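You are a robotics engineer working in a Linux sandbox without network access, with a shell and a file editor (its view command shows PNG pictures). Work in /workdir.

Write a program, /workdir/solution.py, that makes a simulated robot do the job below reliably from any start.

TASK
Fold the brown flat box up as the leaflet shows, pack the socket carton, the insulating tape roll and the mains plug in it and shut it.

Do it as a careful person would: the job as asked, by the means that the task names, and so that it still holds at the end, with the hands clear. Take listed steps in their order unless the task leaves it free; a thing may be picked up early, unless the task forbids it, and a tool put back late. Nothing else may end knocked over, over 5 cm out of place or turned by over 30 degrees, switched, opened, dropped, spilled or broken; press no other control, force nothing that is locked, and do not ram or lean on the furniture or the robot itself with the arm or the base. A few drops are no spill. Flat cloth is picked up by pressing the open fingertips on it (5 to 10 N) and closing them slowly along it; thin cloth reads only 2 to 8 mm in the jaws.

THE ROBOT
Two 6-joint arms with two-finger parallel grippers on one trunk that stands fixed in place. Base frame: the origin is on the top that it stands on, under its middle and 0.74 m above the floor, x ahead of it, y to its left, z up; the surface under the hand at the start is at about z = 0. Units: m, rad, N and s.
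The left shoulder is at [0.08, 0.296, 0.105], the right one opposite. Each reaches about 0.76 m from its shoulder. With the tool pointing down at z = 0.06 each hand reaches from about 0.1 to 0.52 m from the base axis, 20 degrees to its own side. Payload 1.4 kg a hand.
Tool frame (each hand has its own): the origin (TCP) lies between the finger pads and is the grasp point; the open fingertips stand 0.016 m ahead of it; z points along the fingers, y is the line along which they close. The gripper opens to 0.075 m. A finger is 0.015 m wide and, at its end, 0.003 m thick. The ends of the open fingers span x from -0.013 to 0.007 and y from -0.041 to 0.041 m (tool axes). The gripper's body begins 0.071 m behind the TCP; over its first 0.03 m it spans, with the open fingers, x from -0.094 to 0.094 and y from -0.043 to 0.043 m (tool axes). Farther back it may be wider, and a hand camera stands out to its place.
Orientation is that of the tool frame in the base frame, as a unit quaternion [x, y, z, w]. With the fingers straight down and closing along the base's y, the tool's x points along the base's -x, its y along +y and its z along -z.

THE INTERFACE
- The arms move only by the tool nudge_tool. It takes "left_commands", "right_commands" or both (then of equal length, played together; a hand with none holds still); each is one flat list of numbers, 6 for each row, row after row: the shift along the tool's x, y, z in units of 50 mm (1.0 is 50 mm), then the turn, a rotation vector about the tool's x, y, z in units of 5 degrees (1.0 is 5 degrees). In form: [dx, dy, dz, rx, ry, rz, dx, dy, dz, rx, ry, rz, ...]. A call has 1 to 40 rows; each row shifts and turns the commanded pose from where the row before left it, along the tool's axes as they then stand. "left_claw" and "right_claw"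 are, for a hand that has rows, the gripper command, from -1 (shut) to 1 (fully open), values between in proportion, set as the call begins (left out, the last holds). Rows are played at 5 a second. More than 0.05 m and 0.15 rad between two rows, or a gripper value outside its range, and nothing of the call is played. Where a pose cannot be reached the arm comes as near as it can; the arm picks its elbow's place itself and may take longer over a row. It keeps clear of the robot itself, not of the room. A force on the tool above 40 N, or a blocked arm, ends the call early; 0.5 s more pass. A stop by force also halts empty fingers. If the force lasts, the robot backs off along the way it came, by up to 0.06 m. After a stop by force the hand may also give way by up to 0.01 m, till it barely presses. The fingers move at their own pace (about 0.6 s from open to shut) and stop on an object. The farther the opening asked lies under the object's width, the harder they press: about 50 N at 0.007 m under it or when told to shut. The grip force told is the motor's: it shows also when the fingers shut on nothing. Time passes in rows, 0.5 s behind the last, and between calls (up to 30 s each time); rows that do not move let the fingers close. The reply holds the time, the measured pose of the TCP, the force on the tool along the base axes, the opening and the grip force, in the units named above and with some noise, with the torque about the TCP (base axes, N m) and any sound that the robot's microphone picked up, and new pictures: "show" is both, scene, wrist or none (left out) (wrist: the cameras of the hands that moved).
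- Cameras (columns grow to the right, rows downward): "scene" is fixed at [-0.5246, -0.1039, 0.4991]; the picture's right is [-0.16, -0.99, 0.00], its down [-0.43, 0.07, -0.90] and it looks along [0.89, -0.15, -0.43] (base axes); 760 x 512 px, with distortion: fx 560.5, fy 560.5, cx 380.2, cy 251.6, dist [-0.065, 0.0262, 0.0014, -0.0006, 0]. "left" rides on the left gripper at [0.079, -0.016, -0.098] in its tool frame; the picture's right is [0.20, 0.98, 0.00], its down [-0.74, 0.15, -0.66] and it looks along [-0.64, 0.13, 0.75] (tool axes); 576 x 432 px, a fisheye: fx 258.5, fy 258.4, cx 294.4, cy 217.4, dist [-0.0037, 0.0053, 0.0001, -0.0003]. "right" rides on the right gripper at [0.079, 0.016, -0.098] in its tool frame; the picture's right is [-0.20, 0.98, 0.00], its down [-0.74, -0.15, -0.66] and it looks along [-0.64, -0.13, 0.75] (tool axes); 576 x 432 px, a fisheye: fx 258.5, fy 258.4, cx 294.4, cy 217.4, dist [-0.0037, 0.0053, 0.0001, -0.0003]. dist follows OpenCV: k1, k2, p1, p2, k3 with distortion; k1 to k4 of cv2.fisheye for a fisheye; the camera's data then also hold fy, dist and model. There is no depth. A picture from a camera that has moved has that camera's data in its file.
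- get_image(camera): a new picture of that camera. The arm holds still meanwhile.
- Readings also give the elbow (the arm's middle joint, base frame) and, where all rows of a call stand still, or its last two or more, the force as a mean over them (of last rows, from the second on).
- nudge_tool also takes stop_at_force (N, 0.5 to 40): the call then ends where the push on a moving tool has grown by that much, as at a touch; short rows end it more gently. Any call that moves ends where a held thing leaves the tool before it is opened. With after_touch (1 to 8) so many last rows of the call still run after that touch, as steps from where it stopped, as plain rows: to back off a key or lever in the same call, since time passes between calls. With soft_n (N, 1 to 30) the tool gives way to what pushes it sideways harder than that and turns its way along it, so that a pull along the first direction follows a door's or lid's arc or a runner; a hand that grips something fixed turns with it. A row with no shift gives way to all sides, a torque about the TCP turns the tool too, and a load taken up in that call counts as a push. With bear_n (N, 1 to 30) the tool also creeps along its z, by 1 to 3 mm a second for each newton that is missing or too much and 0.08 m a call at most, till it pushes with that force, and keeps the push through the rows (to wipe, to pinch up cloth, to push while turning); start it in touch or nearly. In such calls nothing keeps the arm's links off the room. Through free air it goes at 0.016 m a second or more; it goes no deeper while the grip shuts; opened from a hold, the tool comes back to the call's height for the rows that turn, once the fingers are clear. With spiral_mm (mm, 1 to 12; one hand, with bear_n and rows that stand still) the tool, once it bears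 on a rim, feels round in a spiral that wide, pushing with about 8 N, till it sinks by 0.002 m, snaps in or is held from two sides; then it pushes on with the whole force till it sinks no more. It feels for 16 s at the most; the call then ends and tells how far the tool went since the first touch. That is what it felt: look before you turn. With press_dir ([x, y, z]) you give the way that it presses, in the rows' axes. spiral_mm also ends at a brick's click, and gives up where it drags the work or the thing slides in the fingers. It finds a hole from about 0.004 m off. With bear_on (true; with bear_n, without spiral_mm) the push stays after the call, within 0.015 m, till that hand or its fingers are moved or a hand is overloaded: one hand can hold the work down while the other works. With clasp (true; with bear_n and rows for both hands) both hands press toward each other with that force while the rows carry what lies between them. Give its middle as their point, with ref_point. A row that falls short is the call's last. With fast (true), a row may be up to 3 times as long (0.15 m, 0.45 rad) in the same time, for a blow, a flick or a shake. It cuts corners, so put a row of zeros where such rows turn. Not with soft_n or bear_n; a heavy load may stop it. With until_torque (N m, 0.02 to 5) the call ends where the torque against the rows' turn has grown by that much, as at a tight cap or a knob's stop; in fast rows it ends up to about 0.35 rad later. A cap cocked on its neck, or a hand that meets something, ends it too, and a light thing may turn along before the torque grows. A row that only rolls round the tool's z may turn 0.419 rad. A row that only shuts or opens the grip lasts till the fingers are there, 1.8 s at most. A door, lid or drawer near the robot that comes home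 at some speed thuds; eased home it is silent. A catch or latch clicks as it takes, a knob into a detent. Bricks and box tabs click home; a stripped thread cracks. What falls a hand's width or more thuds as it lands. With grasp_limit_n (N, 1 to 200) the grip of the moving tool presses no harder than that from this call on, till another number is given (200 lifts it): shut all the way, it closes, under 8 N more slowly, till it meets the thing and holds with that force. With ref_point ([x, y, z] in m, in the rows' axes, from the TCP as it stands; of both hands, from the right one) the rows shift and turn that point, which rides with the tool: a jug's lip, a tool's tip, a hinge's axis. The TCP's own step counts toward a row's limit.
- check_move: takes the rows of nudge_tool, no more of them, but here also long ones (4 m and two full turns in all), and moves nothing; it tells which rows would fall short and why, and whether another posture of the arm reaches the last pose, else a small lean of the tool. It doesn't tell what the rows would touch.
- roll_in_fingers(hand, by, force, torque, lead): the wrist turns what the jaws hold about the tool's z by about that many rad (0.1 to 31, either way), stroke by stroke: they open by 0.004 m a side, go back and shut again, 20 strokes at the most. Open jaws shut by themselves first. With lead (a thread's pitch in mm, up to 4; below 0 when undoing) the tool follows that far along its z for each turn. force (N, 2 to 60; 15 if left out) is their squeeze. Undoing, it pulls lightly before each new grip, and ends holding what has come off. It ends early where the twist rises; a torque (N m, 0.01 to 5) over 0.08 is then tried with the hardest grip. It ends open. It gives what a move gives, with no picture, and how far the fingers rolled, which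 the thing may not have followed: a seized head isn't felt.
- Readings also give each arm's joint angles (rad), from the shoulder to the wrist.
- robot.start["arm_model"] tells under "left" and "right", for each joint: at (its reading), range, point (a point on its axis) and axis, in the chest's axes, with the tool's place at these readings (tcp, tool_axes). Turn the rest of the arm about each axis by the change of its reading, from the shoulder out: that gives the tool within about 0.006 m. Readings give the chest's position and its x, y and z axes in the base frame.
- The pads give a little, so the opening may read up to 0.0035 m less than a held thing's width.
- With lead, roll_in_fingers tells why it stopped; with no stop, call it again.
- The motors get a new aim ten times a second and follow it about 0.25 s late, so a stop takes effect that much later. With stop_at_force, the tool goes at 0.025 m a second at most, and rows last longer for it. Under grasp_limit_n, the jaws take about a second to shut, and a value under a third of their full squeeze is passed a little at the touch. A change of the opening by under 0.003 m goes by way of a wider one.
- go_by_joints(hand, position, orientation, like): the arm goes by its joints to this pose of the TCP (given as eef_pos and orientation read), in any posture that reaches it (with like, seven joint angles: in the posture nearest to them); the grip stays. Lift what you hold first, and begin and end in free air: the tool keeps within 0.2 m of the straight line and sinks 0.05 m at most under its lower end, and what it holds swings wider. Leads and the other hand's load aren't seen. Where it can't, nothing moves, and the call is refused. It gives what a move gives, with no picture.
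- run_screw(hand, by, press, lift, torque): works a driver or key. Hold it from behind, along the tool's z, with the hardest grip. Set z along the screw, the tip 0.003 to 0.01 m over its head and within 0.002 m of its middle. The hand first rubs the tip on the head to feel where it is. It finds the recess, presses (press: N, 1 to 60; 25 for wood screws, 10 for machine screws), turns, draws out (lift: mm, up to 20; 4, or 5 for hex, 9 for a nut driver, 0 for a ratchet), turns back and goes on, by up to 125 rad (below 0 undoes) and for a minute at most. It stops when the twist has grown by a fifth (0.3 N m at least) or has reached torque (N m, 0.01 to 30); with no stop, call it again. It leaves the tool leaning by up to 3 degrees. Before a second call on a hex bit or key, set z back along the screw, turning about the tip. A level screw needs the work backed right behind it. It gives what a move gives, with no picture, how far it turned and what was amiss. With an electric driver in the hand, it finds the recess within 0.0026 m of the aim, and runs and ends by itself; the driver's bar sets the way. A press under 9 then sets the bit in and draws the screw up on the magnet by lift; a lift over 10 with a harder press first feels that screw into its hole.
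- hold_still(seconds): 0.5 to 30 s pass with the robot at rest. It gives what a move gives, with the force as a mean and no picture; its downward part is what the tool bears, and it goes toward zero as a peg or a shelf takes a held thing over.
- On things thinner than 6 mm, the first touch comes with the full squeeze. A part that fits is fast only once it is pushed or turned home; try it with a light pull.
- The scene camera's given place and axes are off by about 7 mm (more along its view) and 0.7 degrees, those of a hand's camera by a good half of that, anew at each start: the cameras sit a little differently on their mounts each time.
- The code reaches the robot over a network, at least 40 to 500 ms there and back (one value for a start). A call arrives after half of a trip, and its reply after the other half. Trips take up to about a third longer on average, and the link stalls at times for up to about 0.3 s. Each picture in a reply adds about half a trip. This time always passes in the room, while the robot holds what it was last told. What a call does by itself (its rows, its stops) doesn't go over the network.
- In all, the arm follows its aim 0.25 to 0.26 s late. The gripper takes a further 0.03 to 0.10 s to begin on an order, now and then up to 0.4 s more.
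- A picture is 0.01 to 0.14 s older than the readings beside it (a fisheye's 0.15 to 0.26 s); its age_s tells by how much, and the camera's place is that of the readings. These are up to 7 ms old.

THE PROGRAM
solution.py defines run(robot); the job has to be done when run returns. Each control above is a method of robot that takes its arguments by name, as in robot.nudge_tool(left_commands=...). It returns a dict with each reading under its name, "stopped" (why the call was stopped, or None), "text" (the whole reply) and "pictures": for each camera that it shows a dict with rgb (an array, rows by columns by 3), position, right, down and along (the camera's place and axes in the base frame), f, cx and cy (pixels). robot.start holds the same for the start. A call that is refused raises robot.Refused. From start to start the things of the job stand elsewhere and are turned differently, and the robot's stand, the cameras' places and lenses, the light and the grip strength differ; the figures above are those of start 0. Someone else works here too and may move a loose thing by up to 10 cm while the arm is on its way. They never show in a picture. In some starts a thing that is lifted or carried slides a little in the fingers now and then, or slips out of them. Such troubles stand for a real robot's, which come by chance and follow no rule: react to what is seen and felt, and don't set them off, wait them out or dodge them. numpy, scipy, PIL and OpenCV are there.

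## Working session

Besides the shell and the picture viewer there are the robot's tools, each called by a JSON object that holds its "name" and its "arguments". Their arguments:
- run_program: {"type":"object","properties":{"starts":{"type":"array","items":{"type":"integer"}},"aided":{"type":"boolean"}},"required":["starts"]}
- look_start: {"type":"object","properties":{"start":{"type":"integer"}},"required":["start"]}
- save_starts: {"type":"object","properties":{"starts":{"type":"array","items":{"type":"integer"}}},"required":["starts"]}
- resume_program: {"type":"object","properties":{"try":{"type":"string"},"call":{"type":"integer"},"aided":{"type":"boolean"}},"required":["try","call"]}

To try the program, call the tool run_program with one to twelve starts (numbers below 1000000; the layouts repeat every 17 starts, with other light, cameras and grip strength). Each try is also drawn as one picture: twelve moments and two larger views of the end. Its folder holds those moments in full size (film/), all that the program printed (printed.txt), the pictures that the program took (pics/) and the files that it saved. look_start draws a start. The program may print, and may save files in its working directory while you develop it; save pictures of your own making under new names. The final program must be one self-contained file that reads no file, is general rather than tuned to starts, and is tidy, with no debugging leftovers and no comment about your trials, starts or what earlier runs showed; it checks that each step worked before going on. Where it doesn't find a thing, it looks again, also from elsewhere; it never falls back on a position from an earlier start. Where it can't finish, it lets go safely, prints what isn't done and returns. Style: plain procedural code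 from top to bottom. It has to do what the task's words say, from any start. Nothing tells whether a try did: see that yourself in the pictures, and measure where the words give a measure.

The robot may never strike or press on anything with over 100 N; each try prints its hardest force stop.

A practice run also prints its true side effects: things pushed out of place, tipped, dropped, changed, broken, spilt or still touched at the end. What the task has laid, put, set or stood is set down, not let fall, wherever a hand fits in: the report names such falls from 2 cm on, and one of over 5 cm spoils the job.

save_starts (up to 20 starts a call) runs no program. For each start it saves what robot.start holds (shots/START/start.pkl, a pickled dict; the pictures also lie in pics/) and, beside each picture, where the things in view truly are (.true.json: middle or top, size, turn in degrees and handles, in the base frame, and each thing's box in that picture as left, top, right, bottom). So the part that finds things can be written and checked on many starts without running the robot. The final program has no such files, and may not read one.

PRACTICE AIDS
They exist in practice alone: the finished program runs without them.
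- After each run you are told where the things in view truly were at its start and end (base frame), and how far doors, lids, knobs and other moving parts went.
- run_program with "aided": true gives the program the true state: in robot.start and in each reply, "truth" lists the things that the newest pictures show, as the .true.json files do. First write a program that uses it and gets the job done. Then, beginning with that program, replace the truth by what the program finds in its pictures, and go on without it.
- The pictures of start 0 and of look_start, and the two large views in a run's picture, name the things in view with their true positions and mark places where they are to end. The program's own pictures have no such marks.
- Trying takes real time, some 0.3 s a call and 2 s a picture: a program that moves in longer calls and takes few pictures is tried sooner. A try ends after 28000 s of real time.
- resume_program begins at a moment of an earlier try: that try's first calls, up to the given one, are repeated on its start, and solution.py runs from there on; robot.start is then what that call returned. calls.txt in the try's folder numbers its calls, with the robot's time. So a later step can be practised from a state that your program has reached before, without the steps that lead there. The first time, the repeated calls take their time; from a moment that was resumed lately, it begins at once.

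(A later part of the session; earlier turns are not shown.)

```bash
cd /workdir && cat src/30_cameras.py src/40_blank.py src/50_model.py src/55_fit.py
```

```text
# ---------------------------------------------------------------- the cameras

CAMERAS = ("scene", *HANDS)
CELL = 5
PLAN = np.dstack([*np.mgrid[-300:900:CELL, -800:800:CELL], np.zeros((1200 // CELL, 1600 // CELL))])


def make_view(name, picture):
    """A picture with its lens, the camera's place as told and a map of its colours."""
    told = shift(1000 * np.array(picture["position"]))
    axes = np.c_[picture["right"], picture["down"], picture["along"]]
    told[:3, :3] = Rotation.from_matrix(axes).as_matrix()
    rgb = cv2.GaussianBlur(picture["rgb"].astype(np.float32), (0, 0), 0.7)
    view = {"name": name, "rgb": rgb, "told": told, "fisheye": picture.get("model") == "fisheye",
            "focal": np.array([picture["f"], picture.get("fy", picture["f"])]),
            "centre": np.array([picture["cx"], picture["cy"]]),
            "dist": np.array(picture.get("dist", np.zeros(5)), float)}
    if name in HANDS:
        view["joints"] = inverse(name, read_pose(name))[0]
        view["told"] = inv(read_pose(name)) @ told
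    view["pose"] = camera_pose(view, state["errors"])
    return {**view, **card_maps(rgb)}


def card_maps(rgb):
    """For each pixel: 1 for card and -1 for green, and the slope of the brightness on the card."""
    card = is_card(rgb).astype(np.float32)
    light = np.log(rgb[..., 0] + 15)
    slope = np.dstack([*np.gradient(light)[::-1], cv2.dilate(card, np.ones((3, 3)))])
    return {"card": card - is_green(rgb), "slope": slope}


def camera_pose(view, errors):
    name = view["name"]
    pose = view["told"] @ from_vector(errors[name]["mount"])
    return calibrated(name, view["joints"], errors) @ pose if name in HANDS else pose


def take_view(name):
    return make_view(name, ask("get_image", camera=name)["pictures"][name])


def project(view, points):
    local = apply(inv(view["pose"]), points)
    k = view["dist"]
    if view["fisheye"]:
        angle = np.arctan2(norm(local[..., :2], axis=-1, keepdims=True), local[..., 2:])
        flat = unit(local[..., :2]) * angle * np.polyval([k[3], k[2], k[1], k[0], 1], angle**2)
    else:
        flat = local[..., :2] / np.maximum(local[..., 2:], 1)
        r2 = np.minimum(np.sum(flat**2, axis=-1, keepdims=True), 2)
        skew = np.array([k[3], k[2]])
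        flat = flat * (np.polyval([k[4], k[1], k[0], 1], r2) + 2 * (np.clip(flat, -2, 2) @ skew)[..., None]) + r2 * skew
    return flat * view["focal"] + view["centre"]


def sample(image, pixels):
    pixels = np.clip(pixels, -9, 9999).astype(np.float32)
    return cv2.remap(image, pixels[..., 0], pixels[..., 1], cv2.INTER_LINEAR)


def plan_pixels(view, height):
    """Where each cell of the table's plan, raised to this height, lies in the picture."""
    return project(view, PLAN + height * Z)


def steepness(view):
    return unit(view["pose"][:3, 3] - PLAN)[..., 2]


def cell_of(point):
    return tuple(np.round((point[:2] - PLAN[0, 0, :2]) / CELL).astype(int))


def redness(rgb):
    return (rgb[..., 0] - rgb[..., 1]) / (rgb[..., 0] + rgb[..., 1] + 10)


def blueness(rgb):
    return (rgb[..., 2] - rgb[..., 1]) / (rgb[..., 2] + rgb[..., 1] + 10)


def is_card(rgb):
    return (redness(rgb) > 0.03) & (rgb[..., 2] > 0.35 * rgb[..., 1]) & (rgb[..., 2] < 0.88 * rgb[..., 1])


def is_green(rgb):
    return (redness(rgb) < -0.08) & (rgb[..., 1] > rgb[..., 2])


def is_plain_green(rgb):
    """Smooth green, as the table has it and the tiled floor has not."""
    light = np.log(cv2.blur(rgb[..., 0], (3, 3)) + 15)
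    rough = cv2.morphologyEx(light, cv2.MORPH_GRADIENT, np.ones((3, 3))) > 0.07
    plain = is_green(rgb) & (redness(rgb) > -0.27) & (blueness(rgb) > -0.21) & ~rough
    return cv2.morphologyEx(plain.astype(np.uint8), cv2.MORPH_OPEN, np.ones((9, 9)))


# ---------------------------------------------------------------- the flat blank

HALF_OUTLINE = [(0, -156), (34, -156), (34, -159), (68, -159), (68, -156), (87, -156), (89.5, -113.5),
                (89.5, -106.5), (91.5, -106.5), (91.5, -58.5), (94.5, -58.5), (94.5, -115.7), (125, -115.7),
                (135.5, -96), (135.5, -58.5), (137, -58.5), (137, 58.5), (135.3, 58.5), (135.1, 93), (125, 112.2),
                (94.5, 112.2), (94.5, 58.5), (91.5, 58.5), (91.5, 106.6), (87.5, 106.6), (87.5, 113), (100.5, 120),
                (113, 133), (124.4, 155), (124.4, 200.5), (87.5, 215), (87.5, 220), (83, 220), (71, 258), (0, 258)]
OUTLINE = np.array([(x, y, 3) for x, y in HALF_OUTLINE] + [(-x, y, 3) for x, y in HALF_OUTLINE[-2:0:-1]])


def edge_points(corners, gap):
    """Points along a closed polygon, and the direction of the edge at each."""
    points, directions = [], []
    for a, b in zip(corners, np.roll(corners, -1, axis=0)):
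        for distance in np.arange(3, norm(b - a) - 2, gap):
            points.append(a + distance * unit(b - a))
            directions.append(unit(b - a))
    return np.array(points), np.array(directions)


def find_footprint(views, shapes, yaws):
    """The x, y and yaw at which these shapes best cover card colour on the table, and the share that agrees."""
    plans = [sample(view["card"], plan_pixels(view, 3)) * np.maximum(steepness(view) - 0.35, 0)**2 for view in views]
    evidence, radius = np.sign(sum(plans)).astype(np.float32), 58
    best, place = -2, None
    for yaw in yaws:
        footprint = np.zeros((2 * radius + 1,) * 2, np.float32)
        for shape in shapes:
            cv2.fillPoly(footprint, [np.round(apply(turn(Z, yaw), shape)[:, 1::-1] / CELL + radius).astype(np.int32)], 1)
        _, score, _, (column, row) = cv2.minMaxLoc(cv2.filter2D(evidence, -1, footprint / footprint.sum()))
        if score > best:
            best, place = score, np.r_[PLAN[row, column, :2], wrap(yaw)]
    return place, best


def match_outline(view, points, directions, window):
    """For points on the card's rim, the nearby pixel where card gives way to green."""
    pixels = project(view, points)
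    along = unit(project(view, points + directions) - pixels)
    normals = np.c_[-along[:, 1], along[:, 0]]
    offsets = np.arange(-window - 3, window + 3.01, 0.5)
    rgb = sample(view["rgb"], pixels[:, None] + normals[:, None] * offsets[:, None])
    drop = rgb[:, 5:-7, 0] - rgb[:, 7:-5, 0]
    rim = drop * is_card(rgb[:, :-12]) * is_green(rgb[:, 12:])
    i, k = np.arange(len(points)), np.clip(np.argmax(rim, axis=1), 1, drop.shape[1] - 2)
    before, peak, after = drop[i, k - 1], drop[i, k], drop[i, k + 1]
    offset = offsets[k + 6] + np.clip(0.25 * (before - after) / np.minimum(before - 2 * peak + after, -1e-3), -1, 1)
    return rim[i, k] > 8, pixels + normals * offset[:, None], normals


def sight_blank(view, place):
    """The camera's pose in the flat blank's frame, with its covariance; None if the outline is not seen."""
    points, directions = edge_points(OUTLINE, 4)
    guess = inv(on_table(*place)) @ view["pose"]
    change = np.zeros(6)
    for window in (40, 25, 12, 6, 3, 2.5) if view["fisheye"] else (12, 6, 3, 2):
        seen, pixels, normals = match_outline(dict(view, pose=guess @ from_vector(change)), points, directions, window)
        if seen.sum() < 50:
            return None

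        def misfit(v):
            gaps = project(dict(view, pose=guess @ from_vector(v)), points[seen]) - pixels[seen]
            return np.r_[np.sum(gaps * normals[seen], axis=1), v[:3] * window / 60]

        fit = least_squares(misfit, change, loss="cauchy", f_scale=window / 6, x_scale=[3, 3, 3, 1, 1, 1])
        change = fit.x
    if np.median(np.abs(fit.fun)) > 0.6:
        return None
    return guess @ from_vector(change), inv(fit.jac.T @ fit.jac)


def unpack_errors(v):
    """The errors of the arms and cameras, from numbers in units of their usual size."""
    errors = {"scene": {"mount": v[36:42] * [7, 7, 12, 0.7, 0.7, 0.7]}}
    for hand, part in zip(HANDS, v[:36].reshape(2, 3, 6)):
        errors[hand] = {"joints": part[0] * [0.015, 0.015, 0.015, 0.04, 0.04, 0.04],
                        "base": part[1] * [3, 3, 3, 0.5, 0.5, 0.5], "mount": part[2] * [3, 3, 3, 0.3, 0.3, 0.3]}
    return errors


def calibrate(sightings, places):
    """Fit the errors of the arms and cameras, and the blank's places, to all sightings of the blank."""
    def blanks(v):
        return np.array(places) + v[42:].reshape(-1, 3) * [50, 50, 10]

    def misfit(v):
        errors, frames = unpack_errors(v), [on_table(*place) for place in blanks(v)]
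        gaps = [v]
        for view, index, pose, covariance in sightings:
            slack = np.diag([0.3, 0.3, 0.3, 0.01, 0.01, 0.01]) * (view["name"] in HANDS)
            gap = to_vector(inv(frames[index] @ pose) @ camera_pose(view, errors))
            gap = np.linalg.solve(np.linalg.cholesky(covariance / 2 + slack), gap)
            gaps.append(gap / np.sqrt(1 + norm(gap) / 8))
        return np.concatenate(gaps)

    v = np.zeros(42 + 3 * len(places))
    for _ in range(2):
        v = least_squares(misfit, v, x_scale=30, max_nfev=6).x
        gaps = norm(misfit(v)[len(v):].reshape(-1, 6), axis=1)
        DEBUG("calib", np.round(gaps, 1), np.round(blanks(v), 1))
        sightings[:] = [sighting for sighting, gap in zip(sightings, gaps) if gap < 6]
    state["errors"] = unpack_errors(v)
    return list(blanks(v))


def rest_pose(hand):
    ahead = np.array([cos(30), -SIGN[hand] * sin(30), 0])
    return aim([300, 260 * SIGN[hand], 125], leaning(ahead, 10), -ahead)


def rest(*hands):
    travel({hand: [rest_pose(hand)] for hand in hands}, {hand: 0 for hand in hands})


def survey_poses(hand, place):
    """Varied poses from which the hand's camera sees the blank."""
    poses = []
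    for x, y, lean, sway, roll, height in (
            (0, 30, 25, 0, 0, 150), (0, -50, 5, 0, -70, 90), (70, -40, 35, 30, 50, 70), (0, 60, 5, 0, 70, 90),
            (-70, -40, 35, -30, -50, 70), (0, 120, 20, 25, -30, 110), (0, -60, 20, -25, 30, 110),
            (-70, 60, 45, 0, 90, 80), (70, 60, 45, 0, -90, 80), (0, -90, 0, 0, 0, 70)):
        target = apply(on_table(*place), [x, y, 0])
        for extra, nearer in ((0, 0), (15, 0), (-15, 0), (0, 100), (0, 200)):
            facing = turn(Z, heading(target - SHOULDER[hand])) @ turn(Y, -lean - extra) @ turn(X, sway) @ turn(Z, roll)
            pose = shift(target) @ facing @ aim([0, 0, 0], -Z, -X)
            sight = pose[:3, :3] @ [-0.35, 0, 0.94]
            pose = pose @ shift(-35 * X)
            pose = shift(sight * (height - pose[2, 3]) / sight[2]) @ pose
            pose[:2, 3] += nearer * unit(SHOULDER[hand] - target)[:2]
            if reachable(hand, pose) and pose[0, 3] < 370 and -100 < SIGN[hand] * pose[1, 3] < 400:
                poses.append(pose)
                break
    return sorted(poses, key=lambda pose: inverse(hand, pose)[0][5])


def look_for_blank():
    """The flat blank's place as seen from the resting hands, and the pictures."""
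    rest(*HANDS)
    views = [take_view(name) for name in CAMERAS]
    place, share = find_footprint(views, [OUTLINE], range(0, 360, 3))
    if share < 0.6:
        views += look_around()
        place, share = find_footprint(views, [OUTLINE], range(0, 360, 3))
    DEBUG("blank", place, round(share, 2), TRUE_PLACE())
    if share < 0.6:
        raise GiveUp("the flat box is not to be seen")
    return place, views


def look_around():
    """Pictures from other places: along the table to both sides, and with each arm out of the way."""
    views = []
    for hand in HANDS:
        for x, y, facing in ((270, 220, 75), (240, 60, -100)):
            ahead = np.array([cos(facing), SIGN[hand] * sin(facing), 0])
            travel({hand: [aim([x, y * SIGN[hand], 115], leaning(X, 5), -ahead)] * 3}, {hand: 0})
            views += [take_view(hand), take_view("scene")]
        rest(hand)
    return views


def survey():
    """Look at the blank from many poses and calibrate on it; again, if it was moved meanwhile."""
    place, _ = look_for_blank()
    for _ in range(3):
        views = []
        for hand in HANDS:
            for pose in survey_poses(hand, place):
                travel({hand: [pose] * 3})
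                views.append(take_view(hand))
            rest(hand)
        before, (place, last_views) = place, look_for_blank()
        if norm(place[:2] - before[:2]) < 12 and abs(wrap(place[2] - before[2])) < 5:
            break
    views += last_views
    for view in views:
        found = sight_blank(view, place)
        if found:
            state["sightings"].append((view, len(state["places"]), *found))
    DEBUG("survey", len(views), "views", "".join(v[0]["name"][0] for v in state["sightings"]))
    state["places"] = calibrate(state["sightings"], state["places"] + [place])
    state["box"].update(zip(PLACE, state["places"][-1]))
    return [dict(view, pose=camera_pose(view, state["errors"])) for view in views]


# ---------------------------------------------------------------- the box as hinged panels
# Box frame: origin under the middle of the floor, x toward the right side, y toward the lid.
# A panel: its parent, a point on its hinge, the hinge's axis and its outline on the flat blank.

def strip(near, far, near_half, far_half):
    return [(-near_half, near), (near_half, near), (far_half, far), (-far_half, far)]


PANELS = {
    "floor": (None, (0, 0), X, strip(-61.5, 61.5, 91.5, 91.5)),
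    "front wall": ("floor", (0, -61.5), -X, strip(-61.5, -106.5, 91.5, 91.5)),
    "wall top": ("front wall", (0, -106.5), -X, strip(-106.5, -113.5, 89.5, 89.5)),
    "inner wall": ("wall top", (0, -113.5), -X, strip(-113.5, -156, 89.5, 87)),
    "back wall": ("floor", (0, 61.5), X, strip(61.5, 106.5, 91.5, 91.5)),
    "lid": ("back wall", (0, 106.5), X, strip(106.5, 220, 87.5, 87.5)),
    "flap": ("lid", (0, 220), X, strip(220, 258, 83, 71)),
}
PLACE = ("x", "y", "yaw")
END = {1: "right ", -1: "left "}
for end, prefix in END.items():
    for part, parent, hinge, axis, corners in (
            ("side", "floor", (91.5, 0), -end * Y, [(91.5, -58.5), (137, -58.5), (137, 58.5), (91.5, 58.5)]),
            ("front ear", prefix + "side", (0, -58.3), -X,
             [(94.5, -58.3), (94.5, -115.7), (125, -115.7), (135.5, -96), (135.5, -58.3)]),
            ("back ear", prefix + "side", (0, 58.3), X,
             [(94.5, 58.3), (135.3, 58.3), (135.1, 93), (125, 112.2), (94.5, 112.2)]),
            ("wing", "lid", (86, 0), -end * Y,
             [(86, 112.2), (100.5, 120), (113, 133), (124.4, 155), (124.4, 200.5), (86, 215.6)])):
        PANELS[prefix + part] = (parent, (end * hinge[0], hinge[1]), axis, [(end * x, y) for x, y in corners])


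def panel_poses(angles):
    """For each panel, what takes its points from the flat blank to the box folded by these angles."""
    poses = {None: np.eye(4)}
    for name, (parent, hinge, axis, _) in PANELS.items():
        poses[name] = poses[parent] @ turn(axis, angles.get(name, 0), (*hinge, 1.5))
    return poses


def box_place():
    return np.array([state["box"][key] for key in PLACE])


def box_frame():
    return on_table(*box_place())


def at_box(hand, point, along, camera_side, opening=0, finger=-Z, force=(0, 0, 0)):
    """A pose given in the box frame. With open jaws, the point is the tip of the finger on the named side."""
    pose = aim(point, along, camera_side)
    pose = box_frame() @ pose @ shift(-np.sign(pose[:3, 1] @ finger) * opening / 2 * Y)
    CHECK(hand, pose, opening)
    return pressing(hand, pose, box_frame()[:3, :3] @ force)


def card_mesh():
    """The panels as arrays: their rings for drawing, their bounding lines, and points along their edges."""
    rings, bounds, edges = [], [], []
    for index, (_, _, _, corners) in enumerate(PANELS.values()):
        corners = np.c_[cv2.convexHull(np.float32(corners))[:, 0], np.full(len(corners), 1.5)]
        ahead = np.roll(corners, -1, axis=0)
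        ring = np.concatenate([np.linspace(a, b, 2 + int(norm(b - a) / 25))[:-1] for a, b in zip(corners, ahead)])
        rings.append([np.pad(ring, ((0, 28 - len(ring)), (0, 0)), "edge") + z * Z for z in (-1.5, 0, 1.5)])
        outward = np.cross(unit(ahead - corners), Z)
        bounds.append(np.resize(np.c_[outward[:, :2], -np.sum(outward * corners, axis=1)], (6, 3)))
        points, directions = edge_points(corners, 6)
        edges.append(np.c_[np.full(len(points), index), points, directions])
    edges = np.concatenate(edges)
    return np.array(rings), np.array(bounds), edges[:, 0].astype(int), edges[:, 1:4], edges[:, 4:]


RINGS, BOUNDS, EDGE_PANEL, EDGE_POINT, EDGE_DIRECTION = card_mesh()


def cover_score(view, poses):
    """How much card colour the panels cover in the picture, less the green that they cover."""
    rings = RINGS @ poses[:, None, :3, :3].swapaxes(2, 3) + poses[:, None, None, :3, 3]
    mask = np.zeros(view["card"].shape, np.uint8)
    for ring in np.round(8 * project(view, rings)).astype(np.int32).reshape(-1, RINGS.shape[2], 2):
        cv2.fillPoly(mask, [ring], 1, shift=3)
    return cv2.mean(view["card"], mask)[0] * cv2.countNonZero(mask)


def edge_score(view, poses):
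    """How well the panels' visible edges lie on steps of brightness."""
    eye, back = view["pose"][:3, 3], inv(poses)
    rotations = poses[EDGE_PANEL, :3, :3]
    points = (rotations @ EDGE_POINT[..., None])[..., 0] + poses[EDGE_PANEL, :3, 3]
    directions = (rotations @ EDGE_DIRECTION[..., None])[..., 0]
    near = (back[:, :3, :3] @ eye + back[:, :3, 3])[:, None]
    far = (points + 4 * unit(eye - points)) @ back[:, :3, :3].swapaxes(1, 2) + back[:, None, :3, 3]
    part = (near[..., 2:] - 1.5) / (near[..., 2:] - far[..., 2:] + 1e-9)
    crossing = (near + part * (far - near))[..., :2] @ BOUNDS[..., :2].swapaxes(1, 2) + BOUNDS[:, None, :, 2]
    seen = ~np.any((crossing.max(axis=2) < 0) & (part[..., 0] > 0) & (part[..., 0] < 1), axis=0)
    faces = points[seen] + np.array([-1.5, 1.5])[:, None, None] * rotations[seen, :, 2]
    pixels = project(view, faces)
    along = unit(project(view, faces + directions[seen]) - pixels)
    slope = sample(view["slope"], pixels)
    across = np.abs(slope[..., 0] * along[..., 1] - slope[..., 1] * along[..., 0])
    lengthwise = np.abs(np.sum(slope[..., :2] * along, axis=-1))
    return np.sum(slope[..., 2] * (across / (across + lengthwise + 0.03) - 0.25))


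def box_score(views, box):
    frame = on_table(box["x"], box["y"], box["yaw"])
    poses = frame @ np.array(list(panel_poses(box).values())[1:])
    score = 0
    for view in views:
        pixel_size = norm(view["pose"][:3, 3] - frame[:3, 3]) / view["focal"][0]
        score += cover_score(view, poses) * pixel_size + edge_score(view, poses) * 8 / max(pixel_size, 1)
    return score


def fit_box(views, box, spans):
    """Fit the box's place and the named folds to the pictures; spans tells how far each may be off."""
    box = dict(box)
    best = box_score(views, box)
    for share, count in ((1, 8), (0.5, 6), (0.15, 3), (0.05, 2)):
        for name, span in spans.items():
            reach = max(span * share, 0.6 if name in PLACE else 2)
            steps = count if name in PLACE else max(count // 2, int(reach / 3.5))
            for value in box[name] + np.linspace(-reach, reach, 2 * steps):
                if name in PLACE or -5 < value < 125:
                    score = box_score(views, {**box, name: value})
                    if score > best + 0.3 * abs(value - box[name]):
                        best, box[name] = score, value
    return box


def see_box(folds=None, cameras=CAMERAS):
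    """Bring the box's place and the named folds up to date from new pictures; search widely if it has moved."""
    views = [take_view(camera) for camera in cameras]
    before = state["box"]
    box = fit_box(views, before, {**(folds or {}), "x": 10, "y": 10, "yaw": 4})
    if any(abs(box[key] - before[key]) > limit for key, limit in zip(PLACE, (9, 9, 3.5))):
        shapes = [apply(pose, ring) for pose, ring in zip(list(panel_poses(before).values())[1:], RINGS[:, 1])]
        place, _ = find_footprint(views, shapes, before["yaw"] + np.arange(-60, 61, 4))
        guesses = [{**before, **dict(zip(PLACE, guess))} for guess in (place, [box[key] for key in PLACE])]
        guesses = [fit_box(views, guess, {"x": 30, "y": 30, "yaw": 12}) for guess in guesses]
        box = max(guesses, key=lambda guess: box_score(views, guess))
        box = fit_box(views, box, {**(folds or {}), "x": 10, "y": 10, "yaw": 4})
    state["box"] = box
    FIT(folds or ())


def look_pose(hand, y=0):
    """High over the box, with the hand camera looking down on the point that lies so far toward the lid."""
    outward = (apply(box_frame(), y * Y) - SHOULDER[hand]) * (1, 1, 0)
    point = SHOULDER[hand] + unit(outward) * np.clip(norm(outward) - 120, 240, 400)
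    return at_height(aim(point, leaning(outward, 25), -outward), 150)


def look(folds=None, hands=HANDS, y=0):
    travel({hand: [look_pose(hand, y)] * 3 for hand in hands}, dict.fromkeys(hands, 0))
    see_box(folds)
```

```bash
cd /workdir && cat src/60_items.py src/65_carry.py
```

```text
# ---------------------------------------------------------------- seeing the three things

def rounded(length, width, radius, heights, x=0, y=0):
    """The corners of an upright prism whose outline is an oblong with round corners."""
    return np.array([(x + np.sign(cos(a)) * (length / 2 - radius) + radius * cos(a),
                      y + np.sign(sin(a)) * (width / 2 - radius) + radius * sin(a), z)
                     for a in range(5, 360, 10) for z in heights])


CARTON, TAPE, PLUG = "socket carton", "tape roll", "mains plug"
SOLIDS = {
    CARTON: [rounded(56, 34, 1, (0, 26))],
    TAPE: [rounded(57, 57, 28.5, (0, 17))],
    PLUG: [rounded(32, 36, 6, (1, 19))] + [rounded(19, 4.5, 1, (8, 12), 25, y) for y in (-9.5, 9.5)],
}
HOLES = {TAPE: [rounded(41, 41, 20.5, (17,))]}


def has_colour(name, rgb):
    red, blue = redness(rgb), blueness(rgb)
    if name == CARTON:
        return (blue > 0.09) & (red < -0.1)
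    if name == PLUG:
        return (blue < -0.34) & (red > -0.04) & (red < -0.35 * blue)
    return (red < -0.27) & (blue < -0.14) & (blue > 0.95 * red)


def mean_in_ring(plan, inner, outer):
    reach = outer // CELL
    distance = CELL * np.hypot(*np.mgrid[-reach:reach + 1, -reach:reach + 1])
    ring = ((distance >= inner) & (distance <= outer)).astype(np.float32)
    return cv2.filter2D(plan.astype(np.float32), -1, ring / ring.sum())


def spot_item(name, view):
    """How much each cell of the plan looks like this thing lying on the table or on card."""
    pixels = plan_pixels(view, SOLIDS[name][0][:, 2].max() - 2)
    colour = sample(has_colour(name, view["rgb"]).astype(np.float32), pixels)
    ground = sample(is_plain_green(view["rgb"]) | (view["card"] > 0), pixels)
    if name == TAPE:
        likeness = mean_in_ring(colour, 20, 28) - mean_in_ring(colour, 0, 14)
    else:
        likeness = mean_in_ring(colour, 0, 17) if name == PLUG else 2 * mean_in_ring(colour, 0, 28)
    likeness -= 2 * mean_in_ring(colour, 50, 70)
    return likeness * np.minimum(2.5 * mean_in_ring(ground, 45, 65), 1) * (steepness(view) > 0.33)


def fit_item(name, view, near):
    """The x, y and yaw at which the thing's outline best covers its colours."""
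    rgb = view["rgb"]
    own = has_colour(name, rgb)
    if name == CARTON:
        own |= (blueness(rgb) > -0.06) & (rgb[..., 1] > 110) | (blueness(rgb) > 0.02) & (redness(rgb) < -0.06)
    evidence = np.where(own, 1, -np.abs(view["card"]) / 2).astype(np.float32)

    def score(place):
        mask = np.zeros(own.shape, np.uint8)
        for value, parts in ((1, SOLIDS[name]), (0, HOLES.get(name, []))):
            for part in parts:
                pixels = np.round(8 * project(view, apply(on_table(*place), part))).astype(np.int32)
                cv2.fillConvexPoly(mask, cv2.convexHull(pixels), value, shift=3)
        return cv2.mean(evidence, mask)[0] * cv2.countNonZero(mask)

    def climb(place):
        best = score(place)
        for step in (8, 4, 2, 1, 0.5):
            for change in np.tile(np.r_[np.eye(3), -np.eye(3)] * [step, step, 2 * step], (2, 1)):
                while score(place + change) > best:
                    place = place + change
                    best = score(place)
        return place

    yaws = {CARTON: range(0, 180, 45), TAPE: [0], PLUG: range(0, 360, 30)}[name]
    return max((climb(np.r_[near[:2], yaw]) for yaw in yaws), key=score)


def bare_table(views):
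    """The cells of the plan that some picture shows as bare table; the room's walls are brighter."""
    between_arms = (np.abs(PLAN[..., 0] - 200) < 150) & (np.abs(PLAN[..., 1]) < 320)
    table = np.zeros(PLAN.shape[:2], bool)
    for view in views:
        pixels = plan_pixels(view, 0)
        plain, light = sample(is_plain_green(view["rgb"]), pixels) > 0, sample(view["rgb"], pixels)[..., 1]
        if np.any(plain & between_arms):
            table |= plain & (light < 1.2 * np.median(light[plain & between_arms]))
    return table


# ---------------------------------------------------------------- carrying the three things

GRIPS = {CARTON: [(0, 34), (180, 34), (90, 56), (270, 56)], PLUG: [(0, 36), (180, 36)],
         TAPE: [(angle, 57) for angle in range(0, 360, 20)]}
LEANS = (0, 12, -12, 24, -24, 34, 44)
HOVER = 70


def see_item(name, views):
    """Note where the pictures show a thing; tell whether they do."""
    likeness = np.array([spot_item(name, view) for view in views])
    total = cv2.blur(np.sum(np.clip(likeness - 0.2, 0, 0.4), axis=0), (3, 3))
    row, column = np.unravel_index(total.argmax(), total.shape)
    if total.max() < 0.06:
        DEBUG("  unseen", name, round(likeness.max(), 2))
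        return False
    state["items"][name] = fit_item(name, views[likeness[:, row, column].argmax()], PLAN[row, column])
    ITEM(name, likeness[:, row, column].max())
    return True


def find_item(name, views=None):
    rest(*HANDS)
    if not see_item(name, views or [take_view(camera) for camera in CAMERAS]) and not see_item(name, look_around()):
        raise GiveUp(f"the {name} is not to be seen")


def grip_pose(name, point, side, lean):
    """The hand round a thing that stands at this point, with the hand camera toward the heading side."""
    toward = np.array([cos(side), sin(side), 0])
    along, middle = leaning(-toward, lean), SOLIDS[name][0][:, 2].mean()
    return aim(point + middle * Z + along * (middle - 4 - 7 * sin(abs(lean))) / cos(lean), along, toward)


def clears_rim(pose):
    """Whether the fingers' edges stay inside the rim of the box."""
    tips, roots = apply(inv(box_frame()) @ pose, [[[7, 0, 0], [-6, 0, 0]], [[7, 0, -52], [-50, 0, -52]]])
    at_rim = tips + (roots - tips) * (47 - tips[:, 2:]) / (roots - tips)[:, 2:]
    return np.all(np.abs(at_rim[:, :2]) < (82, 45))


def plan_carry(name, goals):
    """For the first goal (x, y, z, yaw) that can be served: the hand, its two poses and the width gripped."""
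    x, y, yaw = state["items"][name]
    for *point, goal_yaw in goals:
        plans = []
        for hand, lean, (angle, width) in product(HANDS, LEANS, GRIPS[name]):
            pick = grip_pose(name, np.array([x, y, 0]), yaw + angle, lean)
            for flip in (0, 180):
                put = grip_pose(name, np.array(point), goal_yaw + flip + angle * (name != TAPE), lean)
                fits = point[2] == 0 or clears_rim(put)
                if fits and all(reachable(hand, shift(z * Z) @ pose) for pose in (pick, put) for z in (0, HOVER)):
                    rolls = sum(abs(inverse(hand, pose)[0][5]) for pose in (pick, put))
                    cost = abs(lean) + width + 6 * rolls + norm(pick[:3, 3] - SHOULDER[hand]) / 20
                    plans.append((cost, hand, pick, put, width))
        if plans:
            return min(plans, key=lambda plan: plan[0])[1:]
    raise GiveUp(f"no hand can carry the {name}")


def carry(name, goals, clearance=36):
    """One try at setting a thing down at a goal. Afterwards its place is known anew."""
    hand, pick, put, width = plan_carry(name, goals)
    rest(*HANDS)
    travel({hand: [shift(HOVER * Z) @ pick] * 4}, {hand: OPEN})
    if not see_item(name, [take_view(hand)]):
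        return find_item(name)
    looker, looked_from = hand, pick
    hand, pick, put, width = plan_carry(name, goals)
    change = to_vector(inv(looked_from) @ pick)
    if hand != looker or norm(change[:3]) > 25 or norm(change[3:]) > 35:
        return None
    DEBUG("carry", name, hand, pick[:3, 3], pick[:3, 2], put[:3, 3], width)
    move({hand: [shift(35 * Z) @ pick, pick]}, 80, {hand: min(width + 30, OPEN)})
    held = set_jaws(hand, 0)
    DEBUG("  held", held)
    if 15 < held < 62:
        near = swung(hand, pick, put, max(1 - 160 / norm(put[:3, 3] - pick[:3, 3]), 0))
        way = [at_height(pose, pick[2, 3] + z) for pose, z in ((pick, 36), (near, 36), (near, clearance), (put, clearance))]
        if move({hand: way}, 130, between=swung):
            catch_up({hand: way[-1]})
            move({hand: [at_height(goal_pose(hand), put[2, 3] + z) for z in (8, -2, -2)]}, 60)
            ANG("put", hand)
        elif read_opening(hand) > 15:
            travel({hand: [at_height(pick, true_pose(hand)[2, 3])]})
            move({hand: [pick]}, 60)
    set_jaws(hand, min(held + 9, OPEN))
    rise(hand, height=HOVER + 5)
    set_jaws(hand, OPEN)
    if not see_item(name, [take_view(hand)]):
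        find_item(name)
    return rest(hand)


# ---------------------------------------------------------------- making room

FLAT_PLACE = np.array([250.0, 0, 90])
PARKING = [(x, side * y, 0, side * 140) for y in (338, 430, 530) for x in (220, 310) for side in (1, -1)]
HANDOVER = [(x, y, 0, 0) for y in (0, 60, -60, 120, -120) for x in (220, 300)]


def change_of_place(start, goal):
    return np.r_[goal[:2] - start[:2], wrap(goal[2] - start[2])]


def gap_to_blank(point, parts):
    """How far a point keeps from the blank at these parts of its way to the work place."""
    frames = [on_table(*box_place() + part * change_of_place(box_place(), FLAT_PLACE)) for part in parts]
    outlines = [np.float32(apply(frame, OUTLINE)[:, :2]) for frame in frames]
    return -max(cv2.pointPolygonTest(outline, (float(point[0]), float(point[1])), True) for outline in outlines)


def in_the_way(point, margin):
    return abs(point[1]) < 285 + margin or gap_to_blank(point, np.linspace(0, 1, 20)) < margin


def free_spots(name, spots, margin):
    """Those of the spots that are bare table, this far from the box, and clear of the three things."""
    bare = mean_in_ring(state["table"], 0, 18) > 0.95
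    return [spot for spot in spots if bare[cell_of(spot)] and gap_to_blank(spot, [0]) > margin and
            all(norm(spot[:2] - place[:2]) > (40 if other == name else 82) for other, place in state["items"].items())]


def make_room():
    """Set aside the things that lie where the box will be folded, or on its way there."""
    for _ in range(14):
        names = [name for name, place in state["items"].items() if in_the_way(place, 40)]
        if not names:
            return
        name = max(names, key=lambda name: abs(state["items"][name][1]))
        carry(name, free_spots(name, [spot for spot in PARKING if not in_the_way(spot, 50)] + HANDOVER, 45))
    raise GiveUp("the things could not be set aside")


def drag_path(hand, frames):
    """Poses of a fingertip that rides on the blank through these frames, on the hand's own side of it."""
    for ahead, lean, camera_side in product((0, 50, 100), (25, 38, 12, 0), (-X, SIGN[hand] * Y - X)):
        spot = frames[3][:3, :3].T @ [ahead, 80 * SIGN[hand], 4]
        path = [aim(apply(frame, spot), leaning(-SIGN[hand] * Y, lean), camera_side) for frame in frames]
        if all(reachable(hand, pose) for pose in path):
            return path
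    raise GiveUp("the hands do not reach the flat box")


def drag_blank(place):
    """One stroke that slides the blank toward the work place. It is overlong, since fingertips creep on card."""
    change = 1.25 * change_of_place(place, FLAT_PLACE)
    change /= max(1, abs(change[2]) / 55, norm(change[:2]) / 220)
    frames = [on_table(*place + part * change) for part in np.linspace(0, 1, 7)]
    paths, strokes = {hand: drag_path(hand, frames) for hand in HANDS}, {}
    for hand, path in paths.items():
        strokes[hand] = [shift(3 * Z) @ path[0], pressing(hand, path[0], -9 * Z)]
        strokes[hand] += [pressing(hand, b, 7 * unit((b - a)[:3, 3]) - 9 * Z) for a, b in zip(path, path[1:])]
    travel({hand: [shift(45 * Z) @ paths[hand][0]] for hand in HANDS}, dict.fromkeys(HANDS, 0))
    move(strokes, 70)
    DEBUG("drag", change)
    rise(*HANDS)


def bring_blank():
    place = box_place()
    for _ in range(12):
        if np.all(np.abs(change_of_place(place, FLAT_PLACE)) < (11, 16, 5)):
            return
        drag_blank(place)
        place, _ = look_for_blank()
    raise GiveUp("the flat box could not be slid between the arms")
```

```bash
cd /workdir && cat src/70_tray.py; cat dev/ed.py dev/dry.py dev/d1.py dev/pv.py dev/t10.py
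```

```text
# ---------------------------------------------------------------- sides and ears
# The box lies with its lid toward the robot, so each end of it faces one arm.

FRONT_PLACE = (280, -38, 0)
HAND_AT = {1: "left", -1: "right"}
EARS = {(1, -1): "right front ear", (1, 1): "right back ear", (-1, -1): "left front ear", (-1, 1): "left back ear"}


def hold_down(hand, point, along, camera_side, force):
    point = np.array(point, float)
    travel({hand: [at_box(hand, point + 70 * Z, along, camera_side)]}, {hand: 0})
    move({hand: [at_box(hand, point + 2 * Z, along, camera_side),
                 at_box(hand, point, along, camera_side, force=-force * Z)]}, 60)


def at_side(end, angle, out, above, force=(0, 0, 0), push=0):
    """The lower fingertip so far out from a side's crease and above its underside."""
    name = END[end] + "side"
    panel = panel_poses({name: angle})[name]
    along = leaning(-end * X, np.interp(angle, [60, 140], [68, 45]))
    return at_box(HAND_AT[end], apply(panel, [end * (91.5 + out), 0, above]), along, Y, 34,
                  force=np.multiply(force, (-end, 1, 1)) + push * panel[:3, 2])


def fold_side(end, attempt):
    """Push on a flat side's edge and lift it by friction; then get under it and bend it well past upright."""
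    hand, name, push = HAND_AT[end], END[end] + "side", 15 + 2 * attempt
    travel({hand: [at_side(end, 0, 60, 70)]}, {hand: 34})
    hold_down(OTHER[hand], [-15 * end, 0, 4], leaning(end * X, 25), Y, push + 7)
    move({hand: [at_side(end, 0, 56, 6)]})
    if state["box"][name] < 15 or attempt % 2:
        move({hand: [at_side(end, 0, 52, 2.7, (0, 0, -2.5)), at_side(end, 0, 45.5, 2.7, (2, 0, -2)),
                     at_side(end, 0, 45.5, 2.7, (push, 0, -2))]}, 40)
        ANG("push", hand)
        move({hand: [at_side(end, angle, 45.5, 2, force) for angle, force in
                     ((10, (push, 0, 2)), (25, (0.9 * push, 0, 2)), (45, (6, 0, 0)), (60, (3, 0, 0)))]}, 60)
        ANG("lift", hand)
        move({hand: [at_side(end, 45, 45.5, 2), at_side(end, 30, 58, 2), at_side(end, 0, 52, 6)]}, 60)
    move({hand: [at_side(end, 0, 36, 5)] + [at_side(end, angle, 35, -1.5, push=force) for angle, force in
                                            ((30, 0), (60, 3), (90, 3), (115, 4), (144, 7))]}, 60)
    ANG("top", hand)
    wait(25)
    move({hand: [at_side(end, angle, 35, -2) for angle in np.linspace(140, 55, 6)]}, 60)
    rise(*HANDS)
    state["box"][name] = 84
    look({name: 90})
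    return state["box"][name] > 68


def at_ear(end, way, angle, behind, push=0):
    """The fingertips behind an ear; way is -1 for the front ear and 1 for the back ear."""
    panel = panel_poses({EARS[end, way]: angle, END[end] + "side": 90})[EARS[end, way]]
    along = [-end * np.interp(angle, [20, 90, 145], [0.65 - 0.2 * way, 0.45, 0.25]), -way * angle / 400, -1]
    camera_side = [end, -np.interp(angle, [60, 140], [1, 0]) * (way > 0), 0]
    return at_box(HAND_AT[end], apply(panel, [end * 100, way * 100, -behind]), along, camera_side,
                  force=push * panel[:3, 2])


def fold_ear(end, way):
    """Sweep an ear round well past the right angle to which it springs back."""
    hand, start = HAND_AT[end], at_ear(end, way, 0, 20)
    travel({hand: [shift(65 * Z) @ start]}, {hand: 0})
    hold_down(OTHER[hand], [-30 * end, -92 * way, 4], leaning(end * X, 30), -end * X, 18)
    move({hand: [start] + [at_ear(end, way, angle, 6, 3) for angle in (25, 50, 75, 100, 120, 144)]}, 70)
    wait(8)
    ANG("ear", *HANDS)
    way_back = [at_ear(end, way, angle, 8) for angle in (120, 95, 75)]
    move({hand: way_back + [shift(65 * Z) @ way_back[-1], shift(65 * Z) @ start]})
    rise(OTHER[hand])
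    state["box"][EARS[end, way]] = 86


def fold_ears(attempt):
    for ear, name in EARS.items():
        if state["box"][name] < 70:
            fold_ear(*ear)
    look({**dict.fromkeys(EARS.values(), 90), "left side": 12, "right side": 12})
    return all(state["box"][name] >= 70 for name in EARS.values())


def slide_box(hand, grip, goal):
    """Slide the box to a place with a hand that holds it; grip is the hand's pose in the box frame."""
    change = change_of_place(box_place(), np.array(goal))
    path = [on_table(*box_place() + part * change) @ shift(Z) @ grip for part in np.linspace(0, 1, 7)]
    move({hand: path}, 70)
    catch_up({hand: path[-1]})
    frame = true_pose(hand) @ inv(grip)
    state["box"].update(x=frame[0, 3], y=frame[1, 3], yaw=heading(frame[:3, 0]))


def box_is_at(place):
    return np.all(np.abs(change_of_place(box_place(), np.array(place))) < (15, 20, 7))


def turn_box(attempt):
    """Take the box by an upright side and slide it round till its front faces the right arm."""
    grip = aim([93, -5, 20], leaning(-Y, 25), Y)
    travel({"left": [box_frame() @ shift(55 * Z) @ grip], "right": [rest_pose("right")]}, {"left": 34})
    move({"left": [box_frame() @ grip]})
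    if set_jaws("left", 0) > 0.9:
        slide_box("left", grip, FRONT_PLACE)
    ANG("slid", "left")
    set_jaws("left", 34)
    rise("left", height=80)
    look()
    return box_is_at(FRONT_PLACE)


# ---------------------------------------------------------------- the front wall
# From here on the front wall faces the right arm and the lid the left arm.

FRONT = ("front wall", "wall top", "inner wall")


def at_front(angles, out, above, lean, force=(0, 0, 0), push=0, opening=34, finger=-Y):
    """A right fingertip at the inner wall, so far out from its crease and above its underside."""
    panel = panel_poses(dict(zip(FRONT, angles)))["inner wall"]
    return at_box("right", apply(panel, [0, -113.5 - out, above]), leaning(Y, lean), -X, opening, finger,
                  force + push * panel[:3, 2])


def at_floor(y, z, force=0, lean=42):
    return at_box("left", [-12, y, z], leaning(-Y, lean), -X, force=-force * Z)


def hold_floor():
    move({"left": [at_floor(25, 25), at_floor(32, 6), at_floor(32, 4, 22)]})


def raise_front(push):
    """Lift the flat inner wall's edge by friction; then get under it and crease the front wall."""
    flat = (0, 0, 0)
    travel({"right": [at_front(flat, 55, 50, 68)], "left": [at_floor(-82, 75)]}, {"right": 34, "left": 0})
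    move({"right": [at_front(flat, 53, 6, 68)], "left": [at_floor(-82, 6), at_floor(-82, 4, push + 7)]}, 60)
    move({"right": [at_front(flat, 49, 2.7, 68, (0, 0, -2.5)), at_front(flat, 42.5, 2.7, 68, (0, 2, -2)),
                    at_front(flat, 42.5, 2.7, 68, (0, push - 1, -2))]}, 40)
    ANG("push", "right")
    move({"right": [at_front((0, 5, 5), 42.5, 2, 68, (0, push, 2)), at_front((0, 16, 12), 42.5, 2, 70, (0, push, 2.5)),
                    at_front((0, 40, 15), 42.5, 2, 74, (0, 12, 0))]}, 60)
    ANG("lift", "right")
    move({"right": [at_front((0, 20, 5), 42.5, 2, 68), at_front((0, 12, 0), 55, 2, 68), at_front(flat, 52, 5, 68)]}, 60)
    rise("left", height=20)
    hold_floor()
    move({"right": [at_front(flat, 14, 3, 68, (0, 2, 0))] + [
        at_front(angles, 14, -1, 67, push=force) for angles, force in
        (((8, 15, 8), 5), ((25, 15, 8), 6), ((45, 20, 12), 4), ((68, 20, 12), 4))]}, 60)
    ANG("68", "right")
    move({"right": [at_front((angle, 15, 8), 14, -3, 65) for angle in (45, 20)] + [at_front(flat, 75, 15, 50)]}, 80)
    ANG("rel", "right")


def crease_top():
    """With a left fingertip keeping the front wall low, bend the inner wall over, so that it later clears the ears."""
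    move({"left": [at_floor(-60, 25, lean=50), at_floor(-80, 14, lean=50)],
          "right": [at_front((18, 12, 4), 30, -8, 55, opening=0)]}, jaws={"right": 0})
    for bend, lean, push in (((25, 8), 55, 2), ((45, 13), 55, 3), ((65, 18), 50, 4), ((84, 25), 40, 5)):
        move({"left": [at_floor(-80, 13, 7, 50)], "right": [at_front((26, *bend), 30, -2, lean, push=push, opening=0)]}, 60)
        ANG(str(bend), *HANDS)
    wait(6)
    move({"right": [at_front((24, *bend), 30, -5, 45, opening=0) for bend in ((65, 18), (45, 12), (25, 8))],
          "left": [at_floor(-80, 14, lean=50)] * 2 + [at_floor(-60, 25, lean=50)]}, 60)
    ANG("creased", *HANDS)


def at_wall(out, opening, down=0, angle=90, lean=0, inward=0):
    """The right hand astride the front wall, its outer fingertip at the wall's outside so far from the crease."""
    point = apply(panel_poses({"front wall": angle})["front wall"], [0, -60 - out, 0])
    return at_box("right", point, leaning(Y, lean), -X, max(opening, 10), -Y, (0, inward, -down))


def holds_wall():
    return 6 < read_opening("right") < 11


def roll_front():
    """Carry the front wall up between the fingers, wedge the inner wall down over the ears and squeeze it home."""
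    move({"right": [at_wall(80, 38, 0, 10, 60)] * 3}, 80, {"right": 38})
    move({"right": [at_wall(50, 38, 0, 25, 62)] + [at_wall(41, 38, 1, angle, 98 - angle, 2) for angle in (38, 55)]}, 60)
    ANG("55", "right")
    move({"right": [at_wall(41, 38, 3, 70, 28, 3)]}, 60)
    ANG("70", "right")
    move({"right": [at_wall(39, 38, 5, 86, 14, 4)]}, 60)
    ANG("86", "right")
    move({"right": [at_wall(34, 35, 9, 82, 10, 0), at_wall(26, 35, 9, 83, 3, 0)]}, 40, {"right": 35})
    ANG("83", "right")
    if true_pose("right")[2, 3] > 42:
        return False
    for opening, force in ((35, 10), (34, 16), (30, 16), (22, 8), (34, 18)):
        if true_pose("right")[2, 3] > 12:
            move({"right": [at_wall(10, opening, force)] * 3}, 40, {"right": opening})
            ANG("down", "right")
    for opening in (26, 18, 0, 0):
        move({"right": [at_wall(7, opening)] * 4}, 40, {"right": opening})
        ANG("roll", "right")
    if not holds_wall() or true_pose("right")[2, 3] > 13:
        return False
    move({"right": [at_wall(6, 0, 12), at_wall(6, 0)]}, 40)
    set_jaws("right", 12)
    set_jaws("right", 24)
    ANG("open", "right")
    rise("right", height=62)
    return set_jaws("right", 0) < 1


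def press_tabs():
    """Press on the inner edge of the wall's top till both tabs have clicked into the floor."""
    travel({"left": [at_floor(30, 100), at_floor(110, 100)]})
    for x, y in ((0, -53), (40, -50), (-40, -50), (0, -56)):
        above = at_box("right", [x, y, 62], -Z, -Y)
        move({"right": [above]})
        catch_up({"right": above})
        top = at_height(goal_pose("right"), 49)
        move({"right": [pressing("right", top, force) for force in ((0, 0, 0), (0, 1, -6))]}, 40)
        if true_pose("right")[2, 3] > 42:
            move({"right": [pressing("right", top, (0, 3, -force)) for force in (15, 24, 24)]}, 40)
        ANG("press", "right")
        rise("right", height=62)
        if state["clicks"] >= 2:
            return


def fold_front(attempt):
    box = state["box"]
    state["clicks"] = 0
    if box["front wall"] < 12:
        raise_front(15 + 2 * min(attempt, 2))
    else:
        travel({"right": [at_box("right", [0, -200, z], leaning(Y, 40), -X) for z in (130, 62)], "left": [at_floor(25, 100)]})
    MARK("raised")
    if box["wall top"] + box["inner wall"] < 35:
        move({"left": [at_floor(25, 25)]})
        crease_top()
    hold_floor()
    MARK("creased")
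    if box["front wall"] > 78 or roll_front():
        press_tabs()
    locked = state["clicks"] >= 2
    move({"right": [true_pose("right")] * 4}, jaws={"right": 0 if locked else 60})
    rise("right", height=105)
    rise("left", height=100)
    box.update(zip(FRONT, (90, 84, 95) if locked else (50, 45, 25)))
    look(None if locked else dict.fromkeys(FRONT, 60))
    return locked


def rep(f,a,b,n=1):
    f='/workdir/'+f;s=open(f).read()
    assert s.count(a)>=1,('missing',a[:60])
    assert n==0 or s.count(a)==n,('count',s.count(a),a[:60])
    open(f,'w').write(s.replace(a,b))
def fn(f,name,new):
    import re
    f='/workdir/'+f;s=open(f).read()
    a=s.index('def '+name+'(');m=re.search(r'\n\n+(?=\S|\Z)',s[a:])
    b=a+m.end() if m else len(s)
    open(f,'w').write(s[:a]+(new.strip('\n')+'\n\n\n' if new.strip() else '')+s[b:])
exec(open('/workdir/dev/clear.py').read())
import inspect
np.set_printoptions(precision=0)
def CHECK(*a): pass
ANG=MARK=FIT=ITEM=DEBUG=CHECK
T7=np.linspace(0,1,7)[:,None]
def balls(hand,P):
    _,J,A=forward(hand,inverse(hand,P)[0]);f=lambda p:apply(P,p);s=SIGN[hand]
    segs=[(J[3],J[4]+76*s*A[4]+14*unit(J[4]-J[3]),28),(J[4],f([-44,0,-125]),32),(f([-30,0,-72]),f([0,0,-5]),8),(f([87,-s*29,-125]),f([0,0,-110]),6),(f([-95,46,-99]),f([-95,-46,-99]),5),(J[2],J[3],30)]
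    return np.concatenate([a+(b-a)*T7 for a,b,r in segs]),np.repeat([r for a,b,r in segs],7)
def gap2(L,R):
    (a,ra),(b,rb)=balls('left',L),balls('right',R)
    return (norm(a[:,None]-b[None],axis=2)-ra[:,None]-rb[None]).min()
LOG=[];OPENING={h:0 for h in HANDS};HELD={h:0 for h in HANDS}
def read_pose(h): return state['command'][h]
def read_opening(h): return max(OPENING[h],HELD[h])
def wait(s): pass
def see_box(*a,**k): pass
def command_for(h,p): return p
def true_pose(h): return state['command'][h]
goal_pose=true_pose
def play(paths,jaws=None,**o):
    OPENING.update(jaws or {})
    who='/'.join('%s:%d'%(f.function,f.lineno) for f in inspect.stack()[1:6] if f.function not in('move','travel','<module>','dry','<lambda>'))
    worst={}
    for i in range(max(map(len,paths.values()))):
        for h,p in paths.items():
            state['command'][h]=p[i];q=inverse(h,p[i])[0];m,c=margin(h,p[i])
            j=np.minimum(q-JOINT_LOW,JOINT_HIGH-q)
            b,r=balls(h,p[i]);low=(b[:,2]-r)[np.r_[0:14,21:42]].min()
            for k,v,lim,note in((h[0]+'J',100*m,12,'j%d'%(j.argmin()+1) if j.min()<=m else 'far'),(h[0]+'base',c,100,''),(h[0]+'low',low,-30,'')):
                if v<min(lim,worst.get(k,(1e9,))[0]): worst[k]=(v,note,i)
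        g=gap2(*[state['command'][h] for h in HANDS])
        if g<min(30,worst.get('gap',(1e9,))[0]): worst['gap']=(g,'',i)
    LOG.append(i+3.5)
    if worst: print('  ',who,' '.join('%s=%.0f%s@%d'%(k,*v) for k,v in worst.items()),'of',i+1)
    return True
def dry(place,f,*a,**angles):
    state['box'].update(zip(PLACE,place));state['box'].update({k:angles[v] for k,v in AB.items() if v in angles})
    LOG.clear();print(f.__name__,a,place);f(*a);print('   t %.0f'%(sum(LOG)/5))
state.update(adrift=set(),clicks=0,items={},box=dict.fromkeys(PANELS,0.0),command={h:rest_pose(h) for h in HANDS})
exec(open('/workdir/dev/dry.py').read())
P=(250,0,90)
dry(P,fold_side,1,0)
dry(P,fold_ears,0)
HELD['left']=2;dry(P,turn_box,0)
HELD["right"]=8;dry(FRONT_PLACE,fold_front,0);dry(FRONT_PLACE,press_tabs)
HELD["right"]=8;_h=holds_wall
def holds_wall(): return read_pose('right')[2,3]<30 and _h()
dry(FRONT_PLACE,raise_lid,0)
for n in TABS: dry(box_place(),fold_tab,n,0)
dry(box_place(),present_box,0)
dry(box_place(),shut,0)
exec(open('/workdir/dev/lib.py').read())
run=rundir(sys.argv[1]); n=int(sys.argv[2]) if len(sys.argv)>2 else 3
fs=sorted(glob.glob(run+'/pics/*.png'),key=lambda p:int(os.path.basename(p).split('_')[0]))
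if len(sys.argv)>3: fs=[f for f in fs if any(k in os.path.basename(f) for k in sys.argv[3].split(','))]
fs=fs[-n:]; print([os.path.basename(f) for f in fs])
sheet([np.array(Image.open(f).convert('RGB')) for f in fs],min(n,3 if n<10 else 4),w=500 if n<10 else 400)
exec(open('/workdir/dev/lib.py').read())
run=sys.argv[1];c=int(sys.argv[2]);BA={v:k for k,v in AB.items()}
folds={BA[a.split('=')[0]]:float(a.split('=')[1]) for a in sys.argv[3:]}
V={v['name']:v for v in views_of(run,range(c-2,c+1))};v=list(V.values())[-1]
take_view=V.get;FIT=lambda f:0
state['box']=v['box'];T=tbox(v['truth'],v['gauge']) if v['truth'] else v['box'];t=time.time();see_box(folds,list(V))
print('%.1fs'%(time.time()-t),' '.join('%s %.0f(%.0f)'%(AB[k],state['box'][k],T[k]) for k in [*PLACE,*folds]))
sheet([draw(v,state['box']) for v in V.values()],3,520)
```

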